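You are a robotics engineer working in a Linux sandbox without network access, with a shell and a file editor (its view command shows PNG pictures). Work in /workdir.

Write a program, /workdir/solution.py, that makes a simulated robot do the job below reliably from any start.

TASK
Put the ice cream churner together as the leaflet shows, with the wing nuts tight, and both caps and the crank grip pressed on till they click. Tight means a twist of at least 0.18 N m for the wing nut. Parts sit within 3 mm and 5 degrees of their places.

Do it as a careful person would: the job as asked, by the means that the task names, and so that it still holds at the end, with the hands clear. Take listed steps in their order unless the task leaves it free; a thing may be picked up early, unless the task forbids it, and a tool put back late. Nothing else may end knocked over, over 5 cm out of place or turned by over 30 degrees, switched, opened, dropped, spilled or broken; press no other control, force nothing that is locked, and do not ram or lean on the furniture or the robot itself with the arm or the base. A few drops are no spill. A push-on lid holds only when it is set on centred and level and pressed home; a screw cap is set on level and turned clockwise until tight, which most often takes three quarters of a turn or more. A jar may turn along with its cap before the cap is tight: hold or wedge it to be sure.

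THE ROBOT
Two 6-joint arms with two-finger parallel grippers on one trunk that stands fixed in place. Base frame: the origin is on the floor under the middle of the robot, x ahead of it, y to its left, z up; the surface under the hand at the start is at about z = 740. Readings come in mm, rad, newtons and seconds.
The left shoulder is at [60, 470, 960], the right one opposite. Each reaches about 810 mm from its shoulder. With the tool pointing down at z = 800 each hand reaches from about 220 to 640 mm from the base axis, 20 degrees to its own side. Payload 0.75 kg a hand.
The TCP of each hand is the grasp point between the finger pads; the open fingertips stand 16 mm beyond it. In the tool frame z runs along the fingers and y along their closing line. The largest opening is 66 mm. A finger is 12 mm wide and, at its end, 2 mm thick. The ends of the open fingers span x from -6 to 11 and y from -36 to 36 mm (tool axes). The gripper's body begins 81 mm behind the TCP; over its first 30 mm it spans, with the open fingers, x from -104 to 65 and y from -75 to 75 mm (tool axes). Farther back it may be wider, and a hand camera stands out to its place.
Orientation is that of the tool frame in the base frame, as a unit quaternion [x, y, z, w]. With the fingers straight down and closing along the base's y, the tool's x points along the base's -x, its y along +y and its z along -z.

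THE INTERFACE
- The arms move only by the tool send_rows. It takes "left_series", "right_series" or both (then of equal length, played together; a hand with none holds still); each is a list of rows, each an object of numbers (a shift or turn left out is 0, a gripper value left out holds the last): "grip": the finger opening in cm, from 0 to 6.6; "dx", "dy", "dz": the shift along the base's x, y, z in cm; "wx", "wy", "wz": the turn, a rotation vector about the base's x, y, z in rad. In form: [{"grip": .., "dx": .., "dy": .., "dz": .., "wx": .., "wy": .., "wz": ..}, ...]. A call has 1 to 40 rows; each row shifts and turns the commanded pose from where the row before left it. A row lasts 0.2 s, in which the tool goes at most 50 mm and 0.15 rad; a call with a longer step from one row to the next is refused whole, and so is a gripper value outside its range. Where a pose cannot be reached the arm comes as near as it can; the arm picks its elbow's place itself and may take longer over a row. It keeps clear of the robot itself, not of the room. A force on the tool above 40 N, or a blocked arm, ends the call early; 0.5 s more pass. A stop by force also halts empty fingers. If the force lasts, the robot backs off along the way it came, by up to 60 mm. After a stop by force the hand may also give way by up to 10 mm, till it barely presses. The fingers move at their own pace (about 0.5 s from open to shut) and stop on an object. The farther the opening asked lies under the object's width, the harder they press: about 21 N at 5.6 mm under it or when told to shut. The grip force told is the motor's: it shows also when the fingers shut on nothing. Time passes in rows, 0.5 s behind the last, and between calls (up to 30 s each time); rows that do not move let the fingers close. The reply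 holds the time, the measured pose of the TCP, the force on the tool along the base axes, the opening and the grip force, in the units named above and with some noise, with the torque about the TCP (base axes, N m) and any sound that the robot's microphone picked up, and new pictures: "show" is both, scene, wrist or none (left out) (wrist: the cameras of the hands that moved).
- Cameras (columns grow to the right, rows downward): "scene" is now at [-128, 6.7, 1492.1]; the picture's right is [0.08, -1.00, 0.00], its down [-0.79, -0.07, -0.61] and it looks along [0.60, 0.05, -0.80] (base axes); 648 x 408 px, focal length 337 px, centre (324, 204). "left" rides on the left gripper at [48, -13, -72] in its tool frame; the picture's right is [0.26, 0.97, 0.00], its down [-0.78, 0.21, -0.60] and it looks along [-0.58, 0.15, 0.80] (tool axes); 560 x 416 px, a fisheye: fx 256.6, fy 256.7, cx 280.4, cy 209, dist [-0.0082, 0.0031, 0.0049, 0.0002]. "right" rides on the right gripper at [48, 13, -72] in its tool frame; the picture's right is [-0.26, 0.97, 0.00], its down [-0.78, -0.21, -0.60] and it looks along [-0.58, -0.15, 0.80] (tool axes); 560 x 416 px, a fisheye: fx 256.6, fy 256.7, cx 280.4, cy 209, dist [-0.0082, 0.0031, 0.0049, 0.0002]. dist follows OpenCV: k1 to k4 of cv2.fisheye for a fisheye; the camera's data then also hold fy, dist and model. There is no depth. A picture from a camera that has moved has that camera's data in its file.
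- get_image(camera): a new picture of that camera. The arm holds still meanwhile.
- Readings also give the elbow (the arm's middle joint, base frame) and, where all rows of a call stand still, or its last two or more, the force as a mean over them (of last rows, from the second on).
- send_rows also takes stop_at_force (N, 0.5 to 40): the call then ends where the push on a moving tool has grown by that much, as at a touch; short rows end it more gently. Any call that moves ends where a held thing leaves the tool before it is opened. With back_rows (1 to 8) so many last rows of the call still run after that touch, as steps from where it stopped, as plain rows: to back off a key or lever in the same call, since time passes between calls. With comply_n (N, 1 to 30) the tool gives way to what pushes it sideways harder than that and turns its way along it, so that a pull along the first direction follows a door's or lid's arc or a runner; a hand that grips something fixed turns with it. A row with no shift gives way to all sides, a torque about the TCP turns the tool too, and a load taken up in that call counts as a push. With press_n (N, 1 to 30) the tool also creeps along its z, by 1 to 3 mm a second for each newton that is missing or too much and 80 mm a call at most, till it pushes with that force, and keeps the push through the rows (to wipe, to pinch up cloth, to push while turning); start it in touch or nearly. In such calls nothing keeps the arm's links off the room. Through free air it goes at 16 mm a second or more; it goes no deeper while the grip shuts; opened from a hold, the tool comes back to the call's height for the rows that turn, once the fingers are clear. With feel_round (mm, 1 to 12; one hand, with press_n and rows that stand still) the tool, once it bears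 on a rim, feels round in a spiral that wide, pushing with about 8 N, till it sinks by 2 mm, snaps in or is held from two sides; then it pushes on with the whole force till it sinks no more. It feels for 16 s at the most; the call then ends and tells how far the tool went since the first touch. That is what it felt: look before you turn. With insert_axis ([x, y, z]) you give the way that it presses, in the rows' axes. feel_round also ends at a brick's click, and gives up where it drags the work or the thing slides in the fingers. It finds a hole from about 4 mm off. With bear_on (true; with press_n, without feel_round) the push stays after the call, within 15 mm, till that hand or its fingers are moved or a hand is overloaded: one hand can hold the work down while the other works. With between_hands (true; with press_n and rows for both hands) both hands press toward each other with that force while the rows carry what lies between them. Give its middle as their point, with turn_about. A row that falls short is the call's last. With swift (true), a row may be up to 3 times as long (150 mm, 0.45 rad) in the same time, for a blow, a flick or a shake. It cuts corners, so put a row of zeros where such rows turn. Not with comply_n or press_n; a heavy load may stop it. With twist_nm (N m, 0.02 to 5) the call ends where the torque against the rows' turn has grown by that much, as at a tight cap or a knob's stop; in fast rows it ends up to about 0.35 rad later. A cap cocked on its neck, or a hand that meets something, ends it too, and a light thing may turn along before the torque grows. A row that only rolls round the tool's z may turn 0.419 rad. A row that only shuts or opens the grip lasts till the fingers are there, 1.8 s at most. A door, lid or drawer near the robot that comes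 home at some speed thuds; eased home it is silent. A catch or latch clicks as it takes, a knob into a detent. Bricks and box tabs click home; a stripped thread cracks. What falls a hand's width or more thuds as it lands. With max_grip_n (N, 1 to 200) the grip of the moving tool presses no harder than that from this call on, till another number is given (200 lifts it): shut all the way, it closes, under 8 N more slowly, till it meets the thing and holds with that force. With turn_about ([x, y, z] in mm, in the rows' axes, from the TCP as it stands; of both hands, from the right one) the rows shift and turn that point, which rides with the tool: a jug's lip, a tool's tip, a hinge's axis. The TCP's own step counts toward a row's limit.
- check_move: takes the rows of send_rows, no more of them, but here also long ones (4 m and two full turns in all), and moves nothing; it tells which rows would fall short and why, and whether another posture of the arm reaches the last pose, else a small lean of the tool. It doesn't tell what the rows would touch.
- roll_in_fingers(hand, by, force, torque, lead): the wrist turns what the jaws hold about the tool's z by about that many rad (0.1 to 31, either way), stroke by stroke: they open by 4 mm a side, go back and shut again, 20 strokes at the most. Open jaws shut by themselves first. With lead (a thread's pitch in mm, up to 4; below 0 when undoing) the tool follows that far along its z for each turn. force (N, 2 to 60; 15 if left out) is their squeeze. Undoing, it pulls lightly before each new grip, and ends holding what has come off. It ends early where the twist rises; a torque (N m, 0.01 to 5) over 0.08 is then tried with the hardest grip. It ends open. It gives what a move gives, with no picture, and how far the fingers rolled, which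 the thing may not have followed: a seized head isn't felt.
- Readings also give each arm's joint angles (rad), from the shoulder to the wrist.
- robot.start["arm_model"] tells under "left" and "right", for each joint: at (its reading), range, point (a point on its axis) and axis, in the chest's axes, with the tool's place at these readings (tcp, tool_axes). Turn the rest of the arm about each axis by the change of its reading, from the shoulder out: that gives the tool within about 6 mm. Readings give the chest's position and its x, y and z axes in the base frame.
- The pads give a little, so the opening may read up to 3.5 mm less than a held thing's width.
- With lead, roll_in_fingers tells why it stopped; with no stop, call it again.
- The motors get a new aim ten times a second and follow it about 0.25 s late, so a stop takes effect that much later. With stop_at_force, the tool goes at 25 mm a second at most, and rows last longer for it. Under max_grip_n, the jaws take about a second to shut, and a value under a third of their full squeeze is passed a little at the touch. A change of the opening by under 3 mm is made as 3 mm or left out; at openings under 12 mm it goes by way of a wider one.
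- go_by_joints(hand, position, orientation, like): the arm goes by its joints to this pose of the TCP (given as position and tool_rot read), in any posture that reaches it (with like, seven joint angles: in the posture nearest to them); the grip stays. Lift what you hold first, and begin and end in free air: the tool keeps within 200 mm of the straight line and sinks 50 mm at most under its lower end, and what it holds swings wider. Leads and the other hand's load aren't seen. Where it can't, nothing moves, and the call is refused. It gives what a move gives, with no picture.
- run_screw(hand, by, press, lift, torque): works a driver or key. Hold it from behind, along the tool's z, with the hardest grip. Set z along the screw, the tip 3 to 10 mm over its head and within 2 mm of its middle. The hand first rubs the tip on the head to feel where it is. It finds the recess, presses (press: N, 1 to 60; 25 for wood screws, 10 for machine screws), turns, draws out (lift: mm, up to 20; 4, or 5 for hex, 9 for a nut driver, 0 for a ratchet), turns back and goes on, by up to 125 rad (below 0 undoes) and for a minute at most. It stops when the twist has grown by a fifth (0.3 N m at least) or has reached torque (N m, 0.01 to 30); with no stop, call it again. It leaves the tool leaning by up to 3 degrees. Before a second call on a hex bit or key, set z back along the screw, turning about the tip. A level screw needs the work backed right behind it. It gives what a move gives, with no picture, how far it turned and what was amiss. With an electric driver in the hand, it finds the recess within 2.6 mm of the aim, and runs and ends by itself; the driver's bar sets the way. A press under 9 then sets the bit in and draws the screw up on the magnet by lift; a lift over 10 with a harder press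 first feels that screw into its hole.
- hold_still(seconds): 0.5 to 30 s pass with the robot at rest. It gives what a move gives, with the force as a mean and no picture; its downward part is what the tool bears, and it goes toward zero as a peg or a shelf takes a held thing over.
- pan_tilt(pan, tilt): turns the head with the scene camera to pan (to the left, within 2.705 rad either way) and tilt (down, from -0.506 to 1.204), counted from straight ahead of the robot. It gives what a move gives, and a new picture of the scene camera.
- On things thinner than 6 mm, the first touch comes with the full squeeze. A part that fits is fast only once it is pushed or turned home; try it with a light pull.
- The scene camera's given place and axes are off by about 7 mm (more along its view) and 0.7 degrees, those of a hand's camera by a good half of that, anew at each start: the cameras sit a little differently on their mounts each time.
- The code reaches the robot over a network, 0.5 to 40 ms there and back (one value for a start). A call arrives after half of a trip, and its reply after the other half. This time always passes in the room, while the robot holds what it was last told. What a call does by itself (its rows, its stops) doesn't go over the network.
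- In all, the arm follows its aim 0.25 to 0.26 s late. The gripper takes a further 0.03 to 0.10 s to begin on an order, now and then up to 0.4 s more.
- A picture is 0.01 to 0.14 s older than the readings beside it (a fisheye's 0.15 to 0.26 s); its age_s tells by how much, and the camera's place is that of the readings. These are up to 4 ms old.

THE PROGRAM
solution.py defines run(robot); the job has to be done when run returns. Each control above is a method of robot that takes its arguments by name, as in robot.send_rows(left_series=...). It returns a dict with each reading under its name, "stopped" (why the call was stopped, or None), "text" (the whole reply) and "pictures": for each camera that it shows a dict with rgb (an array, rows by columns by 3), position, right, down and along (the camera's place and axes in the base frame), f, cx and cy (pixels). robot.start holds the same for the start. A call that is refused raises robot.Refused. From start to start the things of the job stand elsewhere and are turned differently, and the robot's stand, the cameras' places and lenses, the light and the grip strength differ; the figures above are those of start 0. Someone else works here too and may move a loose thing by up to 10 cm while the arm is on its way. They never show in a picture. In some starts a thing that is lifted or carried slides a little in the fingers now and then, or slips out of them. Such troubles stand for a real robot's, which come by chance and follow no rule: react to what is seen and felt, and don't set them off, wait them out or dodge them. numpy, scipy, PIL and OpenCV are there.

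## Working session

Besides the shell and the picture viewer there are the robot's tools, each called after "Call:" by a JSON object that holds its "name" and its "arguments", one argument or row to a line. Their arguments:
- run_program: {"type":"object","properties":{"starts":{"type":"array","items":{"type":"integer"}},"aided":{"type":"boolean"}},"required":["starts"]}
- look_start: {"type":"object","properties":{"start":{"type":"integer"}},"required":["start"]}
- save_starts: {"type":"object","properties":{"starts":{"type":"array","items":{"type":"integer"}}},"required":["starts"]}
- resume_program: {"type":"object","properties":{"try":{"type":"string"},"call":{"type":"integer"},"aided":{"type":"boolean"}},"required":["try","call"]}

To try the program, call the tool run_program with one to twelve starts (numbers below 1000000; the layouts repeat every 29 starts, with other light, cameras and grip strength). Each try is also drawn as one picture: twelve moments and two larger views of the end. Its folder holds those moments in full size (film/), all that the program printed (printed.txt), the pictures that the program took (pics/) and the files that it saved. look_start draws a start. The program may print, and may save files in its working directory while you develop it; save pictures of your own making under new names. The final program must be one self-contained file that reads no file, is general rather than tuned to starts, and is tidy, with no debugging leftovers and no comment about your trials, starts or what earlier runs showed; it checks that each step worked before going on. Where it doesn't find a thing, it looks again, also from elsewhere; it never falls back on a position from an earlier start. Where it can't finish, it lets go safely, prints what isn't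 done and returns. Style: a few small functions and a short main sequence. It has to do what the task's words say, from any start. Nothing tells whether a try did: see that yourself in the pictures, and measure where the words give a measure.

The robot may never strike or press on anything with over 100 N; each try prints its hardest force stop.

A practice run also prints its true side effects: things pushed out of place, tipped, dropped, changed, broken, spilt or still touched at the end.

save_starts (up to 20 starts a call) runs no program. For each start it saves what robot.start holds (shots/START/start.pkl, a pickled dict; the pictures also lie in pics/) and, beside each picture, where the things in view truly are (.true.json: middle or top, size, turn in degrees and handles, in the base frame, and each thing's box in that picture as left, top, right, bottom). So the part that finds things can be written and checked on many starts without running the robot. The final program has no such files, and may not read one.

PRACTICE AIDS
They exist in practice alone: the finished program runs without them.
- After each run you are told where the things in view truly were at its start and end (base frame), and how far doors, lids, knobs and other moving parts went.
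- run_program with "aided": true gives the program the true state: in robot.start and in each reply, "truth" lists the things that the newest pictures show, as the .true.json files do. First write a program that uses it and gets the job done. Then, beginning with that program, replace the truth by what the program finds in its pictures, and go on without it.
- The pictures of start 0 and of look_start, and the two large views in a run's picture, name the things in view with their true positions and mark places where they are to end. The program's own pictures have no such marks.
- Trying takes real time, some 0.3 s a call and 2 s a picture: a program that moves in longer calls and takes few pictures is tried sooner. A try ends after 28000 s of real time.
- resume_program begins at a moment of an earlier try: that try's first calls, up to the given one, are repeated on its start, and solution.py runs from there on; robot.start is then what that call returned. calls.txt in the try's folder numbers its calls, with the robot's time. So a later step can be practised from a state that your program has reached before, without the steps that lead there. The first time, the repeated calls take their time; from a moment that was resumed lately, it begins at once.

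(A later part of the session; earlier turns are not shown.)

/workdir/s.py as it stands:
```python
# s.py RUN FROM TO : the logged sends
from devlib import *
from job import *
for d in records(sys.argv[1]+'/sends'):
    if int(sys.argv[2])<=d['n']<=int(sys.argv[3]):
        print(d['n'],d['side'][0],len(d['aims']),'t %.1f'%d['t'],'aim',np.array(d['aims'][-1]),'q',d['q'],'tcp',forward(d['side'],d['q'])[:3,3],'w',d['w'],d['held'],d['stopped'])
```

```bash
cd /workdir; cut -c1-150 runs/041_start32/printed.txt | sed -n 247,400p; cat v.py
```

```text
  see 651 tub 0.47 [-0.21 -0.08 -0.13  0.    0.05  0.05]
  over 12 [ 0.78 -0.21 12.29  0.   -0.04 -0.17]
  hold 657 0.61 [-0.17  0.24 -0.56  0.08 -0.09  9.72] 12.4
  started [  0.77  -0.16   5.33   0.9    0.71 111.53] 0.97 None
  churner 0.39 [ 0.34 -1.74 -0.03  0.01  0.01  0.46] 2
  see 661 nut 0.53 [ 0.36  0.4   0.03  0.    0.   -0.6 ]
STATE 661 real 1682 s cpu 178 s
  churner 0.38 [ 0.2   1.98 -0.37 -0.01 -0.01 -0.64] 2
  see 668 bridge 0.31 [-0.02 -0.16 -0.66  0.93 -0.58 -0.03]
  see 668 nut 0.51 [ 0.2   0.59 -1.62 -0.03  0.04  0.76]
  churner 0.43 [ 0.31 -0.07 -0.03  0.01  0.01 -0.36] 2
  see 673 nut 0.49 [ 0.07 -0.36  0.18  0.01 -0.01  0.77]
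  hub 12.0 [-0.17 -0.18  0.07 -0.17  0.39 -0.31]
  stroke -1.21 1.59 11.7 0.13 5.2
  churner 0.4 [ 0.31 -1.01 -0.    0.01 -0.    0.19] 2
  see 680 nut 0.51 [ 0.08 -0.09  0.18  0.01 -0.01 -0.02]
  hub 12.9 [ 0.33 -1.05 -1.74  0.05  0.07  0.22]
  stroke -1.56 1.59 12.7 0.11 4.76
  churner 0.38 [-0.58 -0.54  0.2   0.03  0.01 -0.11] 2
  see 687 nut 0.52 [ 0.26  0.14  0.18  0.01 -0.01 -1.42]
  hub 12.4 [-0.21  0.44 -1.46 -0.13  0.13 -0.1 ]
  stroke -1.53 1.59 12.4 0.09 4.26
  churner 0.39 [ 0.78  0.24  0.03  0.   -0.    0.07] 2
  see 694 nut 0.53 [-0.02 -0.2   0.38  0.01  0.01  3.95]
  hub 12.4 [-0.68 -0.81 -0.75 -0.01 -0.04  0.25]
  stroke -1.62 1.59 12.4 0.12 3.76
  churner 0.4 [-0.06 -0.4   0.05  0.01  0.   -0.27] 2
  see 701 nut 0.53 [ 0.02 -0.12  0.21  0.    0.01  0.35]
  hub 12.0 [ 0.13 -0.36 -0.06 -0.18 -0.   -0.19]
  stroke -1.56 1.58 11.7 0.15 3.25
  churner 0.4 [ 1.6  -0.53 -0.01  0.01 -0.    0.99] 2
  see 708 nut 0.53 [-0.19 -0.2   0.37  0.01 -0.01  0.73]
  hub 12.2 [-0.5   0.87  0.3  -0.27  0.09  0.22]
  stroke -1.58 1.59 12.2 0.12 2.75
  churner 0.4 [-0.84 -1.42  0.08  0.01  0.01  0.22] 2
  see 715 nut 0.52 [ 0.34  0.11  0.29  0.01 -0.   -1.17]
  hub 12.2 [-0.67 -0.26 -1.19 -0.11  0.23  0.11]
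  stroke -1.55 1.59 12.0 0.1 2.25
  churner 0.38 [ 1.12  0.1  -0.05  0.   -0.   -0.02] 2
  see 722 nut 0.53 [-0.01 -0.2   0.23  0.01 -0.01  1.02]
  hub 12.7 [ 1.14 -0.4  -2.33 -0.28  0.03 -0.04]
  stroke -1.56 1.59 12.7 0.11 1.75
  churner 0.39 [ 0.09  0.13 -0.04  0.01  0.   -0.28] 2
  see 729 nut 0.53 [ 0.19  0.06  0.38  0.01 -0.   -0.33]
  hub 11.5 [ 0.79 -0.47 -1.18 -0.01  0.27  0.09]
  stroke -1.56 1.59 11.3 0.14 1.25
  churner 0.39 [ 1.59 -0.75  0.03  0.01 -0.    1.36] 2
  see 736 nut 0.56 [ 0.09 -0.22  0.21  0.02 -0.01  0.84]
  hub 12.2 [-0.92 -0.89 -0.85 -0.3   0.16 -0.16]
  stroke -1.57 1.59 12.2 0.14 0.75
  churner 0.41 [-0.15 -0.95 -0.03  0.01 -0.01 -0.56] 2
  see 743 nut 0.55 [-0.31  0.18  0.17  0.01 -0.   -0.32]
  hub 12.0 [-0.67  0.25 -0.59 -0.12  0.07 -0.31]
  stroke -1.55 1.25 11.7 -0.14 0.25
  proof 1.31 0.01 stopped in row 3 (right hand): the torque grew by the amount asked; the commanded pose is now the measured one
  churner 0.42 [ 2.4  -0.98 -0.07  0.01  0.   -0.24] 2
STATE 753 real 2018 s cpu 185 s
carry 753 nut right 8.79 [ 354.49 -163.43  746.16]
  see 757 nut 0.64 [ 0.86  0.3   0.38  0.02 -0.1  -0.07]
  shut 33.1 34.0 [0.26 0.66 1.14] 7.6
  hold 764 0.69 [-0.25 -0.04 -0.74 -1.06  1.    1.03] 33.1
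  hold 766 0.73 [-0.61 -0.42 -0.41  0.2   1.27  1.65] 33.1
  see 773 nut 0.57 [-0.52  1.13  0.93 -0.06  0.02 -1.69]
STATE 773 real 2053 s cpu 188 s
carry 773 nut right 0.33 [ 398.18 -528.71  750.93]
  see 777 nut 0.54 [ 0.58  1.3  -0.05  0.    0.01 -0.16]
  shut 12.7 14.0 [ 0.28 -0.51 -0.14] 33.1
  hold 784 0.56 [-0.64 -0.7  -0.5  -0.92  0.65  0.11] 12.7
  hold 787 0.59 [ 0.83  0.11  1.3  -0.75 -0.91  0.06] 12.7
  hold 789 0.59 [-0.43  0.05 -0.7   0.78  0.46 -0.05] 12.7
  hold 791 0.58 [ 0.13  0.05  0.19  0.02 -0.03 -0.22] 12.7
  churner 0.42 [-1.75 -0.28  0.19  0.06 -0.01  1.77] 2
  see 791 tub 0.54 [ 0.2   0.13  0.39  0.08  0.03 -0.72]
  over 12 [ 0.65 -0.81 12.3  -0.04 -0.02 -0.15]
  hold 798 0.57 [-0.27  0.49  0.06  1.9   1.14  1.4 ] 12.7
  started [  0.76   0.57   4.79   2.12   0.35 103.55] 1.87 None
  churner 0.46 [ 0.39 -0.82  0.01  0.01  0.01 -0.62] 2
  see 802 nut 0.57 [ 0.09 -0.1   0.37 -0.01  0.01  0.33]
STATE 802 real 2118 s cpu 191 s
  churner 0.38 [ 0.95 -0.09  0.08  0.01 -0.01 -0.06] 2
  see 809 bridge 0.6 [ 0.12 -0.98  1.27 -0.37  0.29 -0.21]
  see 809 nut 0.65 [-0.39 -0.41 -1.29  0.04  0.01  0.58]
  churner 0.48 [-0.47 -0.05 -0.01  0.01 -0.01  0.04] 1
  see 814 nut 0.63 [-0.08  0.09 -0.26  0.02  0.01 -0.08]
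  hub 12.9 [-0.15 -0.27 -2.37 -0.11 -0.25  0.06]
  stroke -0.53 1.59 12.9 0.1 5.37
  churner 0.5 [0.34 1.1  0.04 0.02 0.   0.64] 1
  see 822 nut 0.65 [ 0.11  0.   -0.1   0.    0.02 -0.23]
  hub 12.4 [-0.65  0.08 -3.51  0.62 -0.07  0.29]
  stroke -1.57 1.59 12.2 0.13 5.04
  churner 0.46 [-1.67 -1.01  0.04  0.01 -0.01  0.2 ] 2
  see 829 nut 0.62 [-0.12 -0.27  0.17  0.   -0.    2.86]
  hub 13.1 [ 0.45  0.5  -2.94  0.38  0.17  0.13]
  stroke -1.59 1.6 13.1 0.07 4.53
  churner 0.53 [-0.16  0.14  0.02  0.01 -0.01 -0.3 ] 1
  see 836 nut 0.63 [-0.14 -0.2   0.09 -0.    0.02 -0.07]
  hub 12.0 [ 0.08 -0.23  0.07  0.17  0.07 -0.15]
  stroke -1.55 1.59 11.7 0.1 4.03
  churner 0.52 [-0.8  -0.97 -0.04  0.02  0.    0.56] 1
  see 843 nut 0.59 [-0.02 -0.16  0.04  0.    0.01  0.11]
  hub 12.7 [-0.44  0.44 -1.13  0.05 -0.1  -0.03]
  stroke -1.56 1.59 12.4 0.09 3.53
  churner 0.54 [-0.31  0.06 -0.12  0.02  0.01 -0.25] 1
  see 850 nut 0.62 [-0.05 -0.29  0.02 -0.01  0.02  0.05]
  hub 12.0 [-1.28 -0.18 -2.41  0.57  0.05  0.14]
  stroke -1.56 1.59 11.7 0.13 3.03
  churner 0.51 [-2.31 -1.44 -0.12  0.01 -0.    0.62] 1
  see 857 nut 0.61 [-0.24 -0.11  0.25  0.01  0.01  3.01]
  hub 12.2 [ 0.1  -0.29  0.46  0.03  0.05 -0.19]
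  stroke -1.6 1.59 12.2 0.08 2.53
  churner 0.54 [ 0.3  -0.3  -0.22  0.    0.01  0.12] 1
  see 864 nut 0.64 [ 0.02 -0.09 -0.05  0.    0.02  0.24]
  hub 12.0 [-0.62  0.51 -1.69  0.3   0.15  0.26]
  stroke -1.58 1.59 11.7 0.12 2.02
  churner 0.5 [-1.8  -1.05 -0.15  0.01 -0.    0.68] 1
  see 871 nut 0.62 [-0.3  -0.06  0.3   0.02  0.    1.75]
  hub 12.2 [-0.65 -0.55 -0.31 -0.35  0.08  0.19]
  stroke -1.59 1.59 12.2 0.09 1.52
  churner 0.51 [ 0.15 -0.32 -0.1   0.01  0.    0.25] 1
  see 878 nut 0.66 [ 0.16 -0.01  0.07  0.    0.02 -0.09]
  hub 12.2 [ 0.25  0.84 -1.61  0.18 -0.05  0.08]
  stroke -1.56 1.59 12.2 0.05 1.02
  churner 0.52 [-1.16 -0.35 -0.17  0.01  0.02  0.15] 1
  see 885 nut 0.63 [ 0.15 -0.06 -0.01  0.01  0.01  0.01]
  hub 12.2 [ 0.19  0.93 -1.08  0.35  0.01  0.05]
  stroke -1.54 1.58 12.0 0.22 0.52
  churner 0.48 [-0.16  0.28 -0.06  0.   -0.   -0.32] 1
  see 892 nut 0.71 [-0.16  0.04  0.28  0.01  0.   21.9 ]
  hub 10.8 [-0.83 -0.24  0.69 -0.14 -0.01 -0.08]
  stroke -1.94 -1.64 2.5 0.17 0.02
  proof -0.83 0.26 None
  churner 0.46 [-0.42 -0.68 -0.17  0.    0.01 -0.69] 2
  see 900 nut 0.36 [-0.08  0.19  0.28  0.   -0.02  4.23]
Trying again: the nut is not on its stud. @ 900
  churner 0.47 [-0.11  1.3  -0.27  0.03  0.01  0.41] 2
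  see 911 nut 0.35 [-0.91 -0.71 -1.81 -0.54  3.02  0.07]
  see 911 nut 0.37 [-0.54 -0.66 -6.59  0.6   1.23  4.44]
  churner 0.45 [-0.35 -0.61  0.43  0.05 -0.02 -0.  ] 3
stock [('large gear', 0.6), ('small gear', 0.52), ('rest', 0.69), ('grip', 0.54), ('white cap', 0.56), ('black cap', 0.62)]
STATE 948 real 2602 s cpu 236 s
  churner 0.45 [ 0.42  0.8  -0.37  0.05  0.01  0.08] 2
  see 955 nut 0.37 [ 0.23 -0.21 -1.13  3.4  -2.13 -3.85]
  see 955 nut 0.37 [ -0.22  -0.73  -6.31  -0.4    0.3  -10.46]
Trying again: the nut is not to be seen. @ 955
  churner 0.47 [-0.04 -0.99  1.16  0.06  0.01 -0.04] 3
stock [('large gear', 0.64), ('small gear', 0.53), ('rest', 0.57), ('grip', 0.55), ('white cap', 0.54), ('black cap', 0.54)]
STATE 992 real 2741 s cpu 273 s
  churner 0.45 [-0.06  1.03 -0.18  0.04  0.03 -0.01] 2
  see 998 nut 0.36 [-0.42 -0.72 -1.31  0.09  2.09 -2.7 ]
  see 998 nut 0.41 [-0.23 -0.82 -6.14  0.51  1.34 10.27]
Trying again: the nut is not to be seen. @ 998
  churner 0.46 [-0.21 -0.74  0.27  0.02 -0.02 -0.25] 3
stock [('large gear', 0.64), ('small gear', 0.58), ('rest', 0.7), ('grip', 0.54), ('white cap', 0.56), ('black cap', 0.63)]
STATE 1035 real 2887 s cpu 308 s
# v.py RUN KINDS CALLS... : overlay of the believed poses on logged views
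from devlib import *
from calib import draw,sheet
from job import *
V=views(sys.argv[1]); kinds=sys.argv[2].split(',')
if len(sys.argv)<4: print([(n,v.held) for n,v in V.items()]); sys.exit()
ims=[]
for n in sys.argv[3:]:
    v=V[int(n)]; items=[]
    T=[(k,p) for k,p in v.things if k==kinds[0]]
    k,p=min(T,key=lambda t:norm(t[1][:3,3]-v.tool[:3,3]))
    if v.held==k: p=v.tool@inv(v.hold)
    items=[(SHAPES[k],p)]
    A=v.pixels(apply(p,SHAPES[k].points)); c=(A.min(0)+A.max(0))/2; r=(A.max(0)-A.min(0)).max()/2+int(os.environ.get('PAD',25)); size=int(os.environ.get('SIZE',520))
    items+=[(SHAPES[k],v.tool@inv(v.hold) if v.held==k else p) for k,p in v.things if k in kinds[1:]]
    s=size/(2*r); lo=c-r
    im=cv2.warpAffine(v.rgb[...,::-1].copy(),np.array([[s,0,-lo[0]*s],[0,s,-lo[1]*s]]),(size,size),flags=cv2.INTER_CUBIC)
    if not os.environ.get('RAW'):
      for (S,p),col in zip(items,[(255,0,255),(0,255,255),(0,255,0),(255,255,0),(0,0,255)]*5):
        for q in v.pixels(apply(p,S.points[visible_edges(v,S,p,[o for o in items if o[1] is not p],3000)])): cv2.circle(im,tuple(np.round((q-lo)*s*16).astype(int)),12,col,-1,cv2.LINE_AA,4)
    cv2.putText(im,n,(4,14),0,0.5,(0,255,255),1); ims.append(im)
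sheet(ims,cols=min(3,len(ims)))
```

```bash
cd /workdir; export OMP_NUM_THREADS=1 OPENBLAS_NUM_THREADS=1; python3 v.py 041_start41 pack,tub 176 178 187 192 201 203 205; python3 s.py 041_start41 178 195 | cut -c1-200
```

```text
178 l 1 t 574.0 aim [-1.21  0.74  0.59 -0.04  1.85 -0.  ] q [-1.21  0.8   0.54 -0.03  1.89  0.07] tcp [244.03 -29.34 998.22] w [ 2.5  -6.   -0.2  -0.08  0.03  0.  ] pack None
179 l 7 t 576.2 aim [-1.21  0.68  0.89 -0.04  1.6  -0.  ] q [-1.21  0.73  0.87 -0.03  1.62  0.06] tcp [243.4  -26.8  934.59] w [  5.2  -13.5   -0.5    0.07   0.06   0.07] pack None
180 l 8 t 578.6 aim [-1.21  0.7   0.93 -0.04  1.57 -0.01] q [-1.2   0.72  0.9  -0.02  1.58  0.06] tcp [244.71 -25.69 930.39] w [-0.7   2.1   0.3  -0.07  0.04 -0.1 ] pack None
181 l 8 t 580.7 aim [-1.21  0.69  0.93 -0.04  1.56 -0.01] q [-1.2   0.71  0.91 -0.03  1.58  0.06] tcp [244.39 -25.67 931.88] w [-0.3   1.6  -0.6  -0.1   0.08 -0.09] pack None
182 l 8 t 582.9 aim [-1.21  0.69  0.94 -0.05  1.55 -0.01] q [-1.2   0.71  0.92 -0.04  1.57  0.06] tcp [243.   -26.98 932.42] w [-0.1   1.7   0.1  -0.1   0.11 -0.12] pack None
183 l 8 t 585.0 aim [-1.21  0.69  0.94 -0.05  1.55 -0.01] q [-1.2   0.71  0.91 -0.04  1.57  0.06] tcp [243.61 -27.9  933.21] w [ 0.9  -1.1   2.    0.06  0.1  -0.07] pack None
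184 l 5 t 586.5 aim [-1.21  0.68  0.98 -0.05  1.5  -0.01] q [-1.2   0.71  0.96 -0.04  1.51  0.06] tcp [243.91 -27.19 916.51] w [ 1.9  -6.4  -1.2   0.01  0.04 -0.04] pack None
185 l 6 t 588.3 aim [-1.21  0.69  1.03 -0.05  1.44 -0.01] q [-1.21  0.71  0.99 -0.04  1.45  0.06] tcp [241.62 -33.94 911.31] w [-0.5  -0.6   4.3  -0.15 -0.12 -0.06] pack None
186 l 13 t 591.6 aim [-1.21  0.68  1.   -0.05  1.48 -0.01] q [-1.21  0.71  0.98 -0.04  1.5   0.06] tcp [242.   -27.81 912.71] w [-3.9  10.3  -3.1  -0.24 -0.21  0.  ] pack None
187 l 1 t 592.4 aim [-1.21  0.68  1.   -0.05  1.48 -0.01] q [-1.21  0.71  0.98 -0.04  1.5   0.06] tcp [242.11 -28.01 912.7 ] w [ 1.9  -4.    2.5   0.23  0.04 -0.08] pack None
188 l 8 t 594.8 aim [-1.2   0.64  1.08 -0.09  1.4   0.  ] q [-1.19  0.66  1.07 -0.08  1.41  0.07] tcp [243.41 -25.39 915.91] w [-0.2   2.9   0.   -0.11  0.03 -0.06] pack None
189 l 8 t 596.9 aim [-1.2   0.64  1.07 -0.09  1.4   0.01] q [-1.19  0.66  1.05 -0.08  1.42  0.07] tcp [243.19 -27.18 918.89] w [ 1.7  -2.3   1.6   0.05  0.13 -0.09] pack None
190 l 5 t 598.4 aim [-1.19  0.64  1.09 -0.1   1.37  0.02] q [-1.19  0.66  1.07 -0.09  1.39  0.08] tcp [243.7  -30.81 913.11] w [ 1.8  -7.2   5.    0.21  0.04 -0.05] pack None
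191 l 13 t 601.6 aim [-1.19  0.64  1.08 -0.1   1.39  0.02] q [-1.19  0.67  1.06 -0.08  1.41  0.08] tcp [244.41 -27.53 913.31] w [ 3.3  -8.6   2.6   0.27  0.03 -0.08] pack None
192 l 1 t 602.3 aim [-1.19  0.64  1.08 -0.1   1.39  0.02] q [-1.19  0.67  1.06 -0.08  1.41  0.08] tcp [244.41 -27.62 913.31] w [ 3.3  -6.9   3.7   0.26 -0.01 -0.07] pack None
193 l 8 t 604.6 aim [-1.19  0.6   1.15 -0.11  1.32  0.01] q [-1.18  0.62  1.13 -0.09  1.33  0.08] tcp [247.2  -26.69 920.19] w [ 1.7  -1.8   4.4   0.1  -0.14 -0.15] pack None
195 l 2 t 606.7 aim [-1.17  0.6   1.12 -0.12  1.35  0.1 ] q [-1.17  0.6   1.12 -0.12  1.35  0.09] tcp [244.27 -27.56 931.08] w [-1.3   0.9  -0.3  -0.02 -0.1   0.02] None None
```

View /workdir/tmp/a.png

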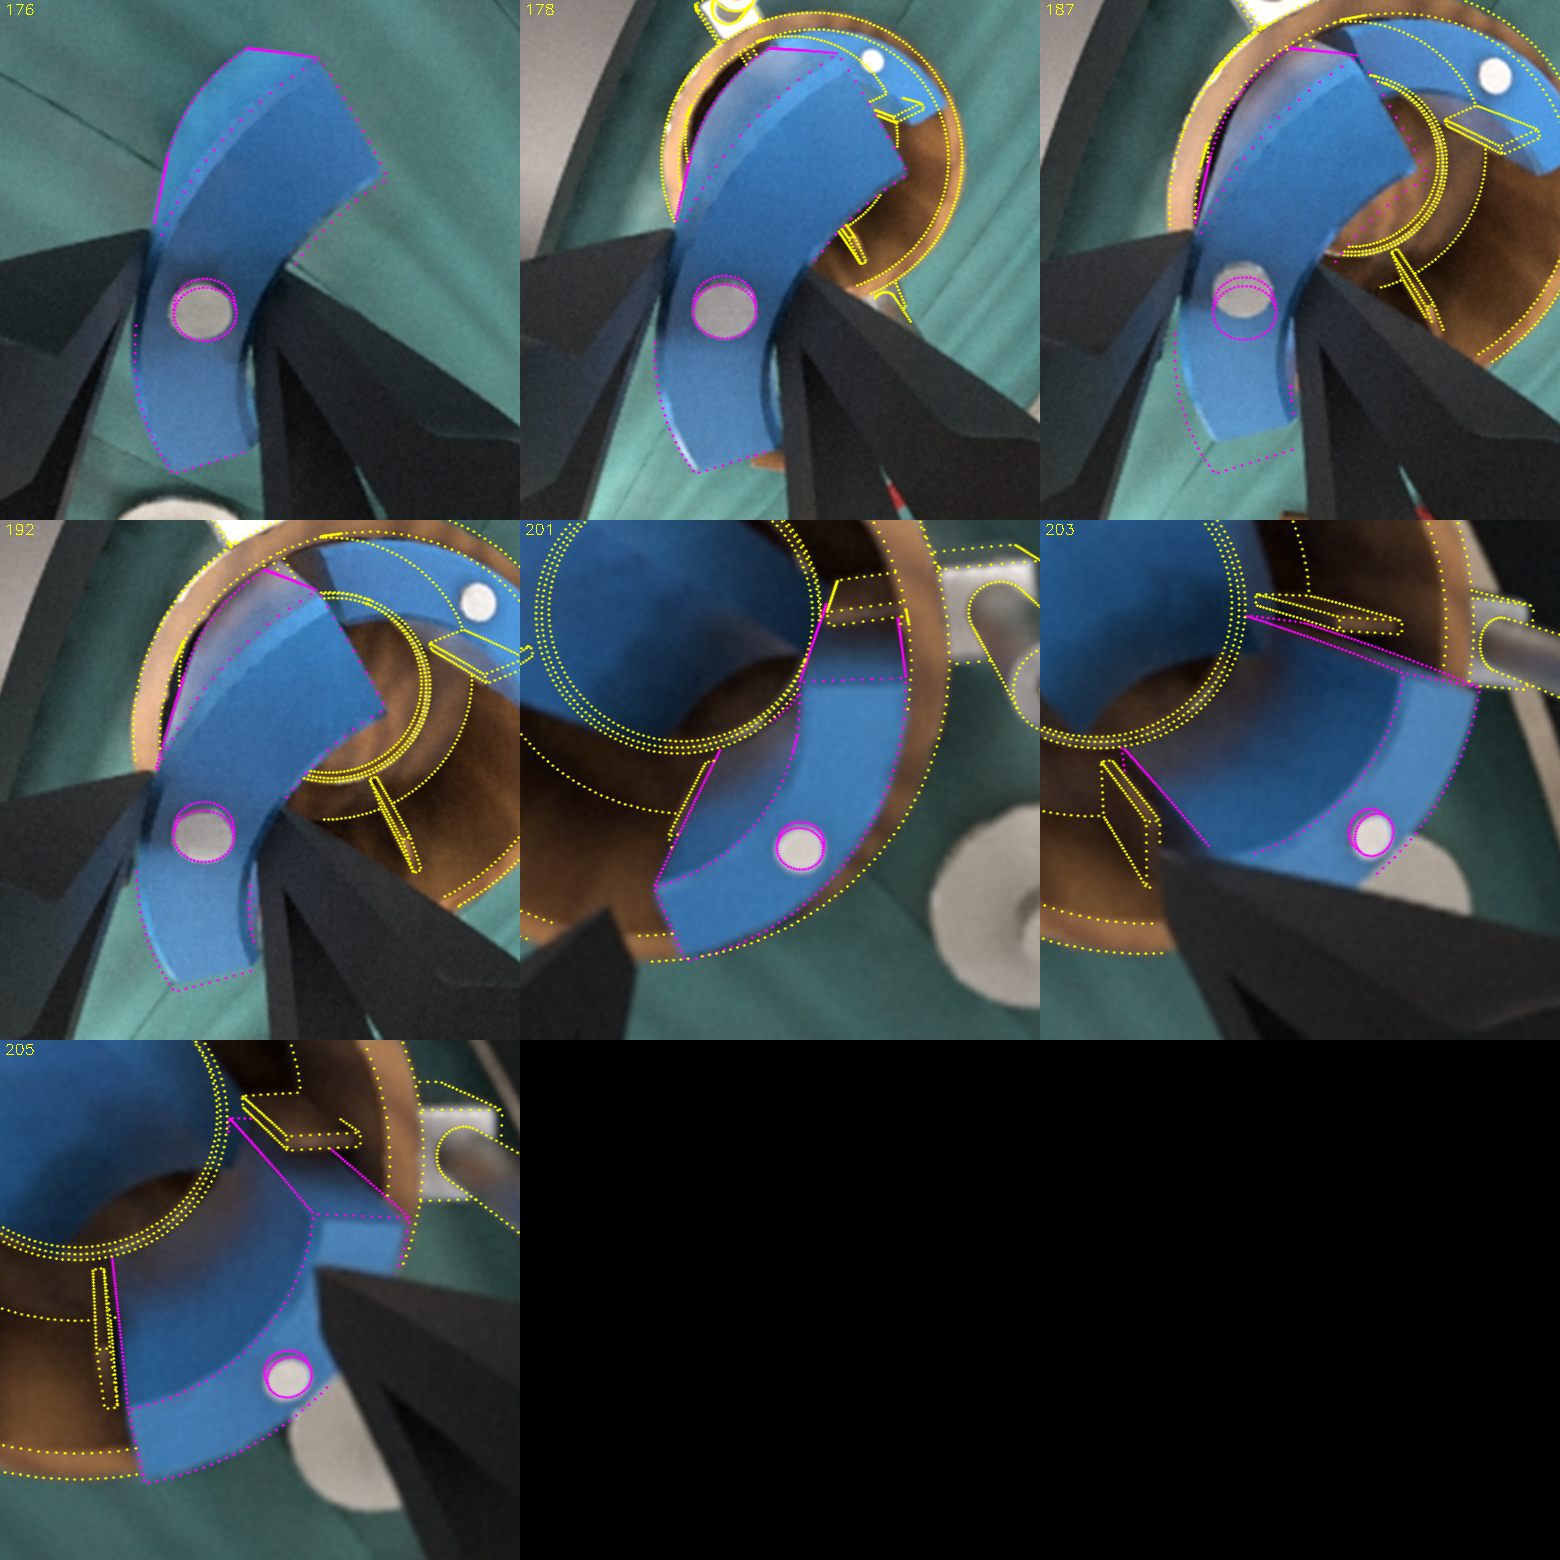

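```bash
cd /workdir; export OMP_NUM_THREADS=1 OPENBLAS_NUM_THREADS=1; PAD=50 SIZE=440 python3 v.py 041_start32 nut,bridge 878 885 892 900 909 911; python3 s.py 041_start32 884 900 | cut -c1-200; cat src/fit.py src/view.py
```

```text
884 l 26 t 2286.1 aim [-1.27  0.49  1.25 -0.01  1.36 -1.54] q [-1.28  0.51  1.28 -0.    1.35 -1.53] tcp [202.81  -1.82 928.8 ] w [ 1.8  -3.   -0.8  -0.01  0.02 -0.03] None None
885 l 1 t 2286.8 aim [-1.27  0.49  1.25 -0.01  1.36 -1.54] q [-1.28  0.51  1.28 -0.    1.35 -1.54] tcp [202.81  -1.82 928.9 ] w [ 1.1  -3.1  -1.6  -0.02  0.05 -0.08] None None
886 l 8 t 2289.2 aim [-1.28  0.51  1.27 -0.    1.34 -1.53] q [-1.28  0.52  1.29 -0.    1.33 -1.54] tcp [201.31  -1.8  920.88] w [-0.7   3.4   1.6  -0.07 -0.03 -0.1 ] None None
887 l 2 t 2290.4 aim [-1.28  0.51  1.27 -0.    1.34 -1.53] q [-1.28  0.52  1.29  0.    1.33 -1.54] tcp [201.51  -1.78 920.51] w [ 0.3   1.3   2.8  -0.03  0.09 -0.08] None None
888 l 26 t 2297.7 aim [-1.29  0.51  1.27 -0.    1.34  1.6 ] q [-1.29  0.52  1.29 -0.01  1.33  1.58] tcp [193.2   -3.72 919.91] w [-0.8  -0.8   5.6  -0.05  0.01  0.22] None None
889 l 2 t 2299.7 aim [-1.29  0.51  1.27 -0.    1.34  1.6 ] q [-1.29  0.52  1.29 -0.01  1.33  1.58] tcp [193.41  -3.81 919.89] w [ 0.3  -2.5   0.2   0.12  0.07 -0.01] None None
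890 l 4 t 2301.0 aim [-1.29  0.49  1.24 -0.02  1.37  1.6 ] q [-1.29  0.51  1.28 -0.02  1.36  1.6 ] tcp [191.29  -2.86 930.79] w [-0.7   1.   -0.8   0.06  0.   -0.07] None None
891 l 26 t 2306.7 aim [-1.28  0.49  1.24 -0.02  1.37 -1.57] q [-1.29  0.51  1.27 -0.01  1.36 -1.57] tcp [196.29  -2.5  932.88] w [-0.9   5.6  -1.3   0.02  0.06 -0.06] None None
892 l 1 t 2307.4 aim [-1.28  0.49  1.24 -0.02  1.37 -1.57] q [-1.29  0.51  1.27 -0.01  1.36 -1.57] tcp [196.49  -2.58 932.97] w [-1.2   5.2  -1.6   0.    0.07 -0.06] None None
893 l 8 t 2310.2 aim [-1.29  0.51  1.27 -0.    1.33 -1.94] q [-1.29  0.51  1.29 -0.    1.32 -1.94] tcp [195.81  -4.93 923.71] w [ 0.8  -0.8   2.8   0.05  0.07 -0.03] None None
894 l 2 t 2311.4 aim [-1.29  0.51  1.27 -0.    1.33 -1.94] q [-1.29  0.51  1.29 -0.    1.32 -1.94] tcp [195.51  -4.32 922.31] w [-1.7   4.6   2.9  -0.09 -0.06 -0.06] None None
895 l 29 t 2312.8 aim [-1.3   0.51  1.27 -0.    1.33  1.6 ] q [-1.3   0.51  1.29 -0.01  1.33 -1.64] tcp [189.99  -5.5  922.59] w [-0.2  -2.9   2.5   0.06 -0.01  0.17] None stopped in row 4 (left hand)
896 l 21 t 2319.9 aim [-1.3   0.51  1.29 -0.01  1.32 -0.84] q [-1.3   0.51  1.29 -0.03  1.33 -0.83] tcp [186.29  -5.07 922.7 ] w [-3.9   9.2   0.    0.06 -0.1   0.26] None None
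897 l 2 t 2321.0 aim [-1.3   0.51  1.29 -0.01  1.32 -0.84] q [-1.3   0.51  1.29 -0.03  1.33 -0.83] tcp [187.51  -6.44 923.  ] w [-2.7   9.   -1.9  -0.06 -0.02 -0.05] None None
898 l 4 t 2322.3 aim [-1.3   0.49  1.24 -0.03  1.38 -0.82] q [-1.29  0.51  1.23 -0.05  1.39 -0.79] tcp [189.81 -11.6  944.92] w [ 0.8  -0.9  -1.5  -0.07 -0.07  0.02] None None
899 l 1 t 2323.1 aim [-1.29  0.49  1.24 -0.03  1.38 -0.83] q [-1.29  0.51  1.22 -0.05  1.39 -0.81] tcp [189.91 -11.59 945.01] w [ 0.7  -2.3  -1.6   0.03  0.   -0.05] None None
900 l 1 t 2323.8 aim [-1.29  0.49  1.24 -0.03  1.38 -0.83] q [-1.29  0.51  1.22 -0.05  1.39 -0.81] tcp [189.91 -11.59 945.11] w [ 1.1  -1.8  -1.5   0.05 -0.02 -0.07] None None
from view import *


# ---------------------------------------------------------------- fitting shapes to pictures

BINS = 8


def edge_maps(view):
    """Edge strength in per cent by direction, at the blurs 4, 2 and 1 px."""
    if view.maps is None:
        gx, gy = (cv2.Sobel(view.tone, -1, i, 1 - i) / 8 for i in (1, 0))
        xx, xy, yy = (gx * gx).sum(2), (gx * gy).sum(2), (gy * gy).sum(2)
        strength = np.sqrt(xx + yy) + 1e-6
        layers = []
        for c, s in polar(1, np.arange(BINS) * np.pi / BINS):
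            aligned = np.float32((c * c * xx + 2 * c * s * xy + s * s * yy) / strength ** 2) ** 4
            layers.append(aligned * strength ** 2 / (strength ** 2 + 0.15) * view.clear)
        sharp = np.stack(layers, -1)
        sharp = 100 * sharp - 50 * cv2.blur(sharp, (9, 9))
        view.maps = {1: np.int8(sharp)}
        for blur in (2, 4):
            wide = cv2.dilate(sharp, np.ones((blur + 1, blur + 1)))
            view.maps[blur] = np.int8(cv2.GaussianBlur(wide, (0, 0), blur * 0.6))
    return view.maps


class Trace:
    """The visible edge points of a posed shape, and how their pixels move with the pose."""

    def __init__(self, view, shape, pose, others=(), most=400):
        self.view, self.index = view, visible_edges(view, shape, pose, others, most)
        self.local, self.pieces = shape.points[self.index], shape.pieces[self.index]
        self.move_to(pose)

    def move_to(self, pose):
        points = apply(pose, self.local)
        self.pixels, self.normals, self.lengths = across(self.view, points, self.pieces @ pose[:3, :3].T)
        self.weights = np.minimum(self.lengths, 2 * np.median(self.lengths) if len(points) else 1)
        self.weights /= self.weights.sum() + 1e-9
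        arms = points - pose[:3, 3]
        shifts = np.array([np.broadcast_to(e, arms.shape) for e in (X, Y, Z)] + [np.cross(e, arms) for e in (X, Y, Z)])
        self.motion = (self.view.pixels(points + 1e-3 * shifts) - self.pixels) / 1e-3
        self.slopes = np.einsum("knj,nj->nk", self.motion, self.normals)

    def scores(self, steps, blur):
        """How well the edges lie on the picture's after each of these steps."""
        maps = edge_maps(self.view)[blur]
        spots = np.float32(steps) @ np.float32(self.motion.reshape(6, -1)) + np.float32(self.pixels.ravel() + 0.5)
        columns = np.clip(spots[:, 0::2], 0, maps.shape[1] - 1).astype(np.int32)
        rows = np.clip(spots[:, 1::2], 0, maps.shape[0] - 1).astype(np.int32)
        bins = np.round(np.arctan2(self.normals[:, 1], self.normals[:, 0]) * BINS / np.pi).astype(np.int32) % BINS
        return maps.take((rows * maps.shape[1] + columns) * BINS + bins) @ np.float32(self.weights)

    def misfits(self, reach):
        """For each point the offset of the nearest good edge, and the trust in it."""
        offsets, slope = contrast(self.view, self.pixels, self.normals, reach + 1)
        a, b, c = slope[:, :-2], slope[:, 1:-1], slope[:, 2:]
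        places = offsets[1:-1] + 0.25 * (a - c) / np.minimum(a - 2 * b + c, -1e-6)
        trust = ((b > a) & (b >= c)) * b ** 2 / (b ** 2 + 0.1) / (1 + (2 * places / reach) ** 2) ** 2
        best = np.arange(len(trust)), trust.argmax(1)
        return places[best], trust[best]

    def evidence(self, reach):
        """What the edges tell about a step of the pose: the two sides of its normal equations."""
        misfit, trust = self.misfits(reach)
        weighted = self.slopes.T * trust * self.weights * 300
        return weighted @ self.slopes, weighted @ misfit


def search(traces, spread, offset, rng):
    """The step within the spread that lays the edges best, by a population that narrows down."""
    stiffness = sum((t.slopes @ spread).T * t.weights @ (t.slopes @ spread) for t in traces) / len(traces)
    reach = np.sqrt(np.trace(stiffness))
    crowd = rng.standard_normal((int(np.clip(reach * 250, 600, 4000)), spread.shape[1])) * 1.2 - offset
    crowd[0] = 0
    for blur, jitter in ((4, 2.5), (4, 1.5), (2, 1.2), (2, 0.8), (1, 0.6), (1, 0.3))[0 if reach > 4 else 2:]:
        merit = sum(t.scores(crowd @ spread.T, blur) for t in traces) - ((crowd + offset) ** 2).sum(1) / 2
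        best = crowd[np.argsort(-merit)[:len(crowd) // 12]]
        shape = np.linalg.cholesky(np.linalg.inv(stiffness / jitter ** 2 + 4 * np.eye(len(stiffness))))
        crowd = np.r_[best, np.repeat(best, 10, 0) + rng.standard_normal((10 * len(best), len(shape))) @ shape.T]
    return crowd[0]


class Fit:
    """The pose of a shape as one or more views show it.

    The spread says how far the guess may be off: six deviations, or the columns of a matrix.
    """

    def __init__(self, views, shape, guess, spread, others=(), wide=True):
        views = views if isinstance(views, list) else [views]
        spread = np.diag(spread)[:, np.array(spread) > 0] if np.ndim(spread) == 1 else spread
        self.pose, self.score, self.seen, self.known = guess, 0.0, 0, np.zeros((6, 6))
        offset, rng = np.zeros(spread.shape[1]), np.random.default_rng(0)
        for reaches in ((), (), (2.5, 2), (1.5, 1.2, 1.2))[0 if wide else 2:]:
            traces = [t for t in (Trace(v, shape, self.pose, others) for v in views) if len(t.index) > 11]
            if not traces:
                return
            if not reaches:
                offset = offset + search(traces, spread, offset, rng)
                self.pose = nudged(guess, spread @ offset)
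            for reach in reaches:
                offset = offset + self.refine(traces, spread, offset, reach)
                self.pose = nudged(guess, spread @ offset)
                for trace in traces:
                    trace.move_to(self.pose)
        self.score = np.mean([t.misfits(2.0)[1] @ t.weights for t in traces])
        self.seen, self.strain = sum(len(t.index) for t in traces), norm(offset)

    def refine(self, traces, spread, offset, reach):
        self.known, pull = map(sum, zip(*(trace.evidence(reach) for trace in traces)))
        return np.linalg.solve(spread.T @ self.known @ spread + np.eye(len(offset)), spread.T @ pull - offset)


def camera_spread(view, pose, shift, swing):
    """The spread of a thing's seeming pose when the camera's own is unsure."""
    arm = pose[:3, 3] - view.pose[:3, 3]
    return np.array([np.r_[e * shift, 0, 0, 0] for e in (X, Y, Z)]
                    + [np.r_[np.cross(e, arm), e] * swing for e in (X, Y, Z)]).T
from shapes import *


# ---------------------------------------------------------------- pictures

TINTS = {  # log red/green, log blue/green and log green against the table top: mean and scatter
    "table": ((0, 0, 0), (0.09, 0.07, 1.2)), "wood": ((0.66, -0.4, -0.15), (0.17, 0.15, 0.6)),
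    "blue": ((-0.44, 0.38, -0.2), (0.2, 0.12, 0.6)), "red": ((1.35, -0.05, -0.7), (0.35, 0.15, 0.6)),
    "brass": ((0.42, -0.24, 0.45), (0.13, 0.08, 0.45)), "white": ((0.36, 0, 0.65), (0.13, 0.08, 0.3)),
    "steel": ((0.32, 0.03, 0.2), (0.13, 0.08, 0.7)), "dark": ((0.36, 0.02, -0.65), (0.13, 0.08, 0.35))}


class View:
    """One picture, with its lens and the pose of its camera."""

    def __init__(self, picture, pose=None):
        self.picture, self.rgb, self.likeness, self.maps = picture, picture["rgb"], {}, None
        self.focal = np.array([picture["f"], picture.get("fy", picture["f"])])
        self.centre = np.array([picture["cx"], picture["cy"]]) - 0.5
        self.dist = picture.get("dist")
        self.pose, self.arm = self.stated(picture) if pose is None else pose, None
        self.tone = cv2.GaussianBlur(np.sqrt(self.rgb.astype(np.float32) + 8), (0, 0), 0.6)
        self.clear = np.ones(self.rgb.shape[:2], np.uint8)
        if self.dist is not None:
            self.clear = cv2.circle(self.clear * 0, tuple(self.centre.astype(int)), 272, 1, -1)

    @staticmethod
    def stated(picture):
        axes = Rotation.from_matrix(np.array([picture[k] for k in ("right", "down", "along")]).T)
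        return frame(picture["position"], axes.as_matrix())

    def bend(self, angle):
        return angle * (1 + sum(k * angle ** (2 * i + 2) for i, k in enumerate(self.dist)))

    def pixels(self, points):
        p = apply(inv(self.pose), points)
        if self.dist is None:
            return p[..., :2] / np.maximum(p[..., 2:], 1e-3) * self.focal + self.centre
        side = np.maximum(np.hypot(p[..., :1], p[..., 1:2]), 1e-9)
        return p[..., :2] / side * self.bend(np.arctan2(side, p[..., 2:])) * self.focal + self.centre

    def rays(self, pixels):
        p = (np.asarray(pixels, float) - self.centre) / self.focal
        side = np.maximum(np.linalg.norm(p, axis=-1, keepdims=True), 1e-9)
        angle = np.arctan(side) if self.dist is None else side * side / self.bend(side)
        return np.concatenate([p / side * np.sin(angle), np.cos(angle)], -1) @ self.pose[:3, :3].T

    def cover(self, points, border=5):
        """Marks the outline around these points as not clear."""
        outline = cv2.convexHull(np.int32(np.round(self.pixels(points))))
        cv2.polylines(cv2.fillConvexPoly(self.clear, outline, 0), [outline], True, 0, border)
        self.maps = None

    def colour(self, tint):
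        """How much each pixel looks like that tint, from 0 to 1."""
        if tint not in self.likeness:
            red, green, blue = cv2.split(np.log(cv2.GaussianBlur(np.float32(self.rgb), (0, 0), 0.7) + 4))
            colours = np.dstack([red - green, blue - green, green])
            places = self.on_level(lattice((0, 0), green.shape, 3)[..., ::-1], TABLE)
            ahead = (abs(places[..., :2] - (500, 0)) < (280, 700)).all(2)
            near = colours[::3, ::3][((self.clear > 0) & (green > 3.7))[::3, ::3] & ahead]
            top = np.array([-0.38, -0.08, 0])
            for width in (0.2, 0.15, 0.1, 0.07):
                top = np.median(np.r_[near[np.linalg.norm((near - top)[:, :2], axis=1) < width], [top]], 0)
            mean, scatter = np.float32(TINTS[tint])
            distance = (((colours - np.float32(top) - mean) / scatter) ** 2).sum(2)
            self.likeness[tint] = np.uint8(255 * np.exp(-distance / 2) + 0.5)
        return self.likeness[tint] / np.float32(255)

    def on_level(self, pixels, z):
        """Where these pixels meet the level plane at height z."""
        rays = self.rays(pixels)
        return self.pose[:3, 3] + rays * (z - self.pose[2, 3]) / np.minimum(rays[..., 2:], -0.02)


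def sample(image, pixels):
    spots = np.float32(pixels).reshape(-1, pixels.shape[-2], 2)
    values = cv2.remap(image, spots, None, cv2.INTER_LINEAR, borderMode=cv2.BORDER_CONSTANT)
    return values.reshape(pixels.shape[:-1] + image.shape[2:])


def visible_edges(view, shape, pose, others=(), most=500):
    """The indices of the edge points of a posed shape that the view shows."""
    eye = apply(inv(pose), view.pose[:3, 3])
    index = shape.showing(eye)
    index = index[sample(view.clear, view.pixels(apply(pose, shape.points[index]))) > 0] if len(index) else index
    index = index[::1 + len(index) // (2 * most)]
    for other, place in [(shape, pose), *others]:
        there = inv(place) @ pose
        lifted = shape.points[index] + 0.45 * unit(shape.faces[index].sum(1))
        index = index[~other.blocks(apply(there, lifted), apply(there, eye))]
    return index[::1 + len(index) // most]


def across(view, points, pieces):
    """Pixels of edge points, the directions across their edges and the pixel lengths they stand for."""
    pixels = view.pixels(points)
    along = view.pixels(points + pieces) - pixels
    return pixels, unit(along)[:, ::-1] * (1, -1), np.linalg.norm(along, axis=1)


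def contrast(view, pixels, normals, reach, step=0.5):
    """How sharply the picture changes across each edge, at offsets from -reach to reach."""
    offsets = np.arange(-reach - step, reach + 1.5 * step, step)
    line = pixels[:, None] + normals[:, None] * offsets[:, None]
    side = normals[:, None, ::-1] * (1, -1)
    tones = sum(sample(view.tone, line + side * s) for s in (-1.2, 0, 1.2)) / 3
    slope = np.linalg.norm(tones[:, 2:] - tones[:, :-2], axis=2) / (2 * step)
    return offsets[1:-1], slope * (sample(view.clear, line[:, 1:-1]) > 0)
```

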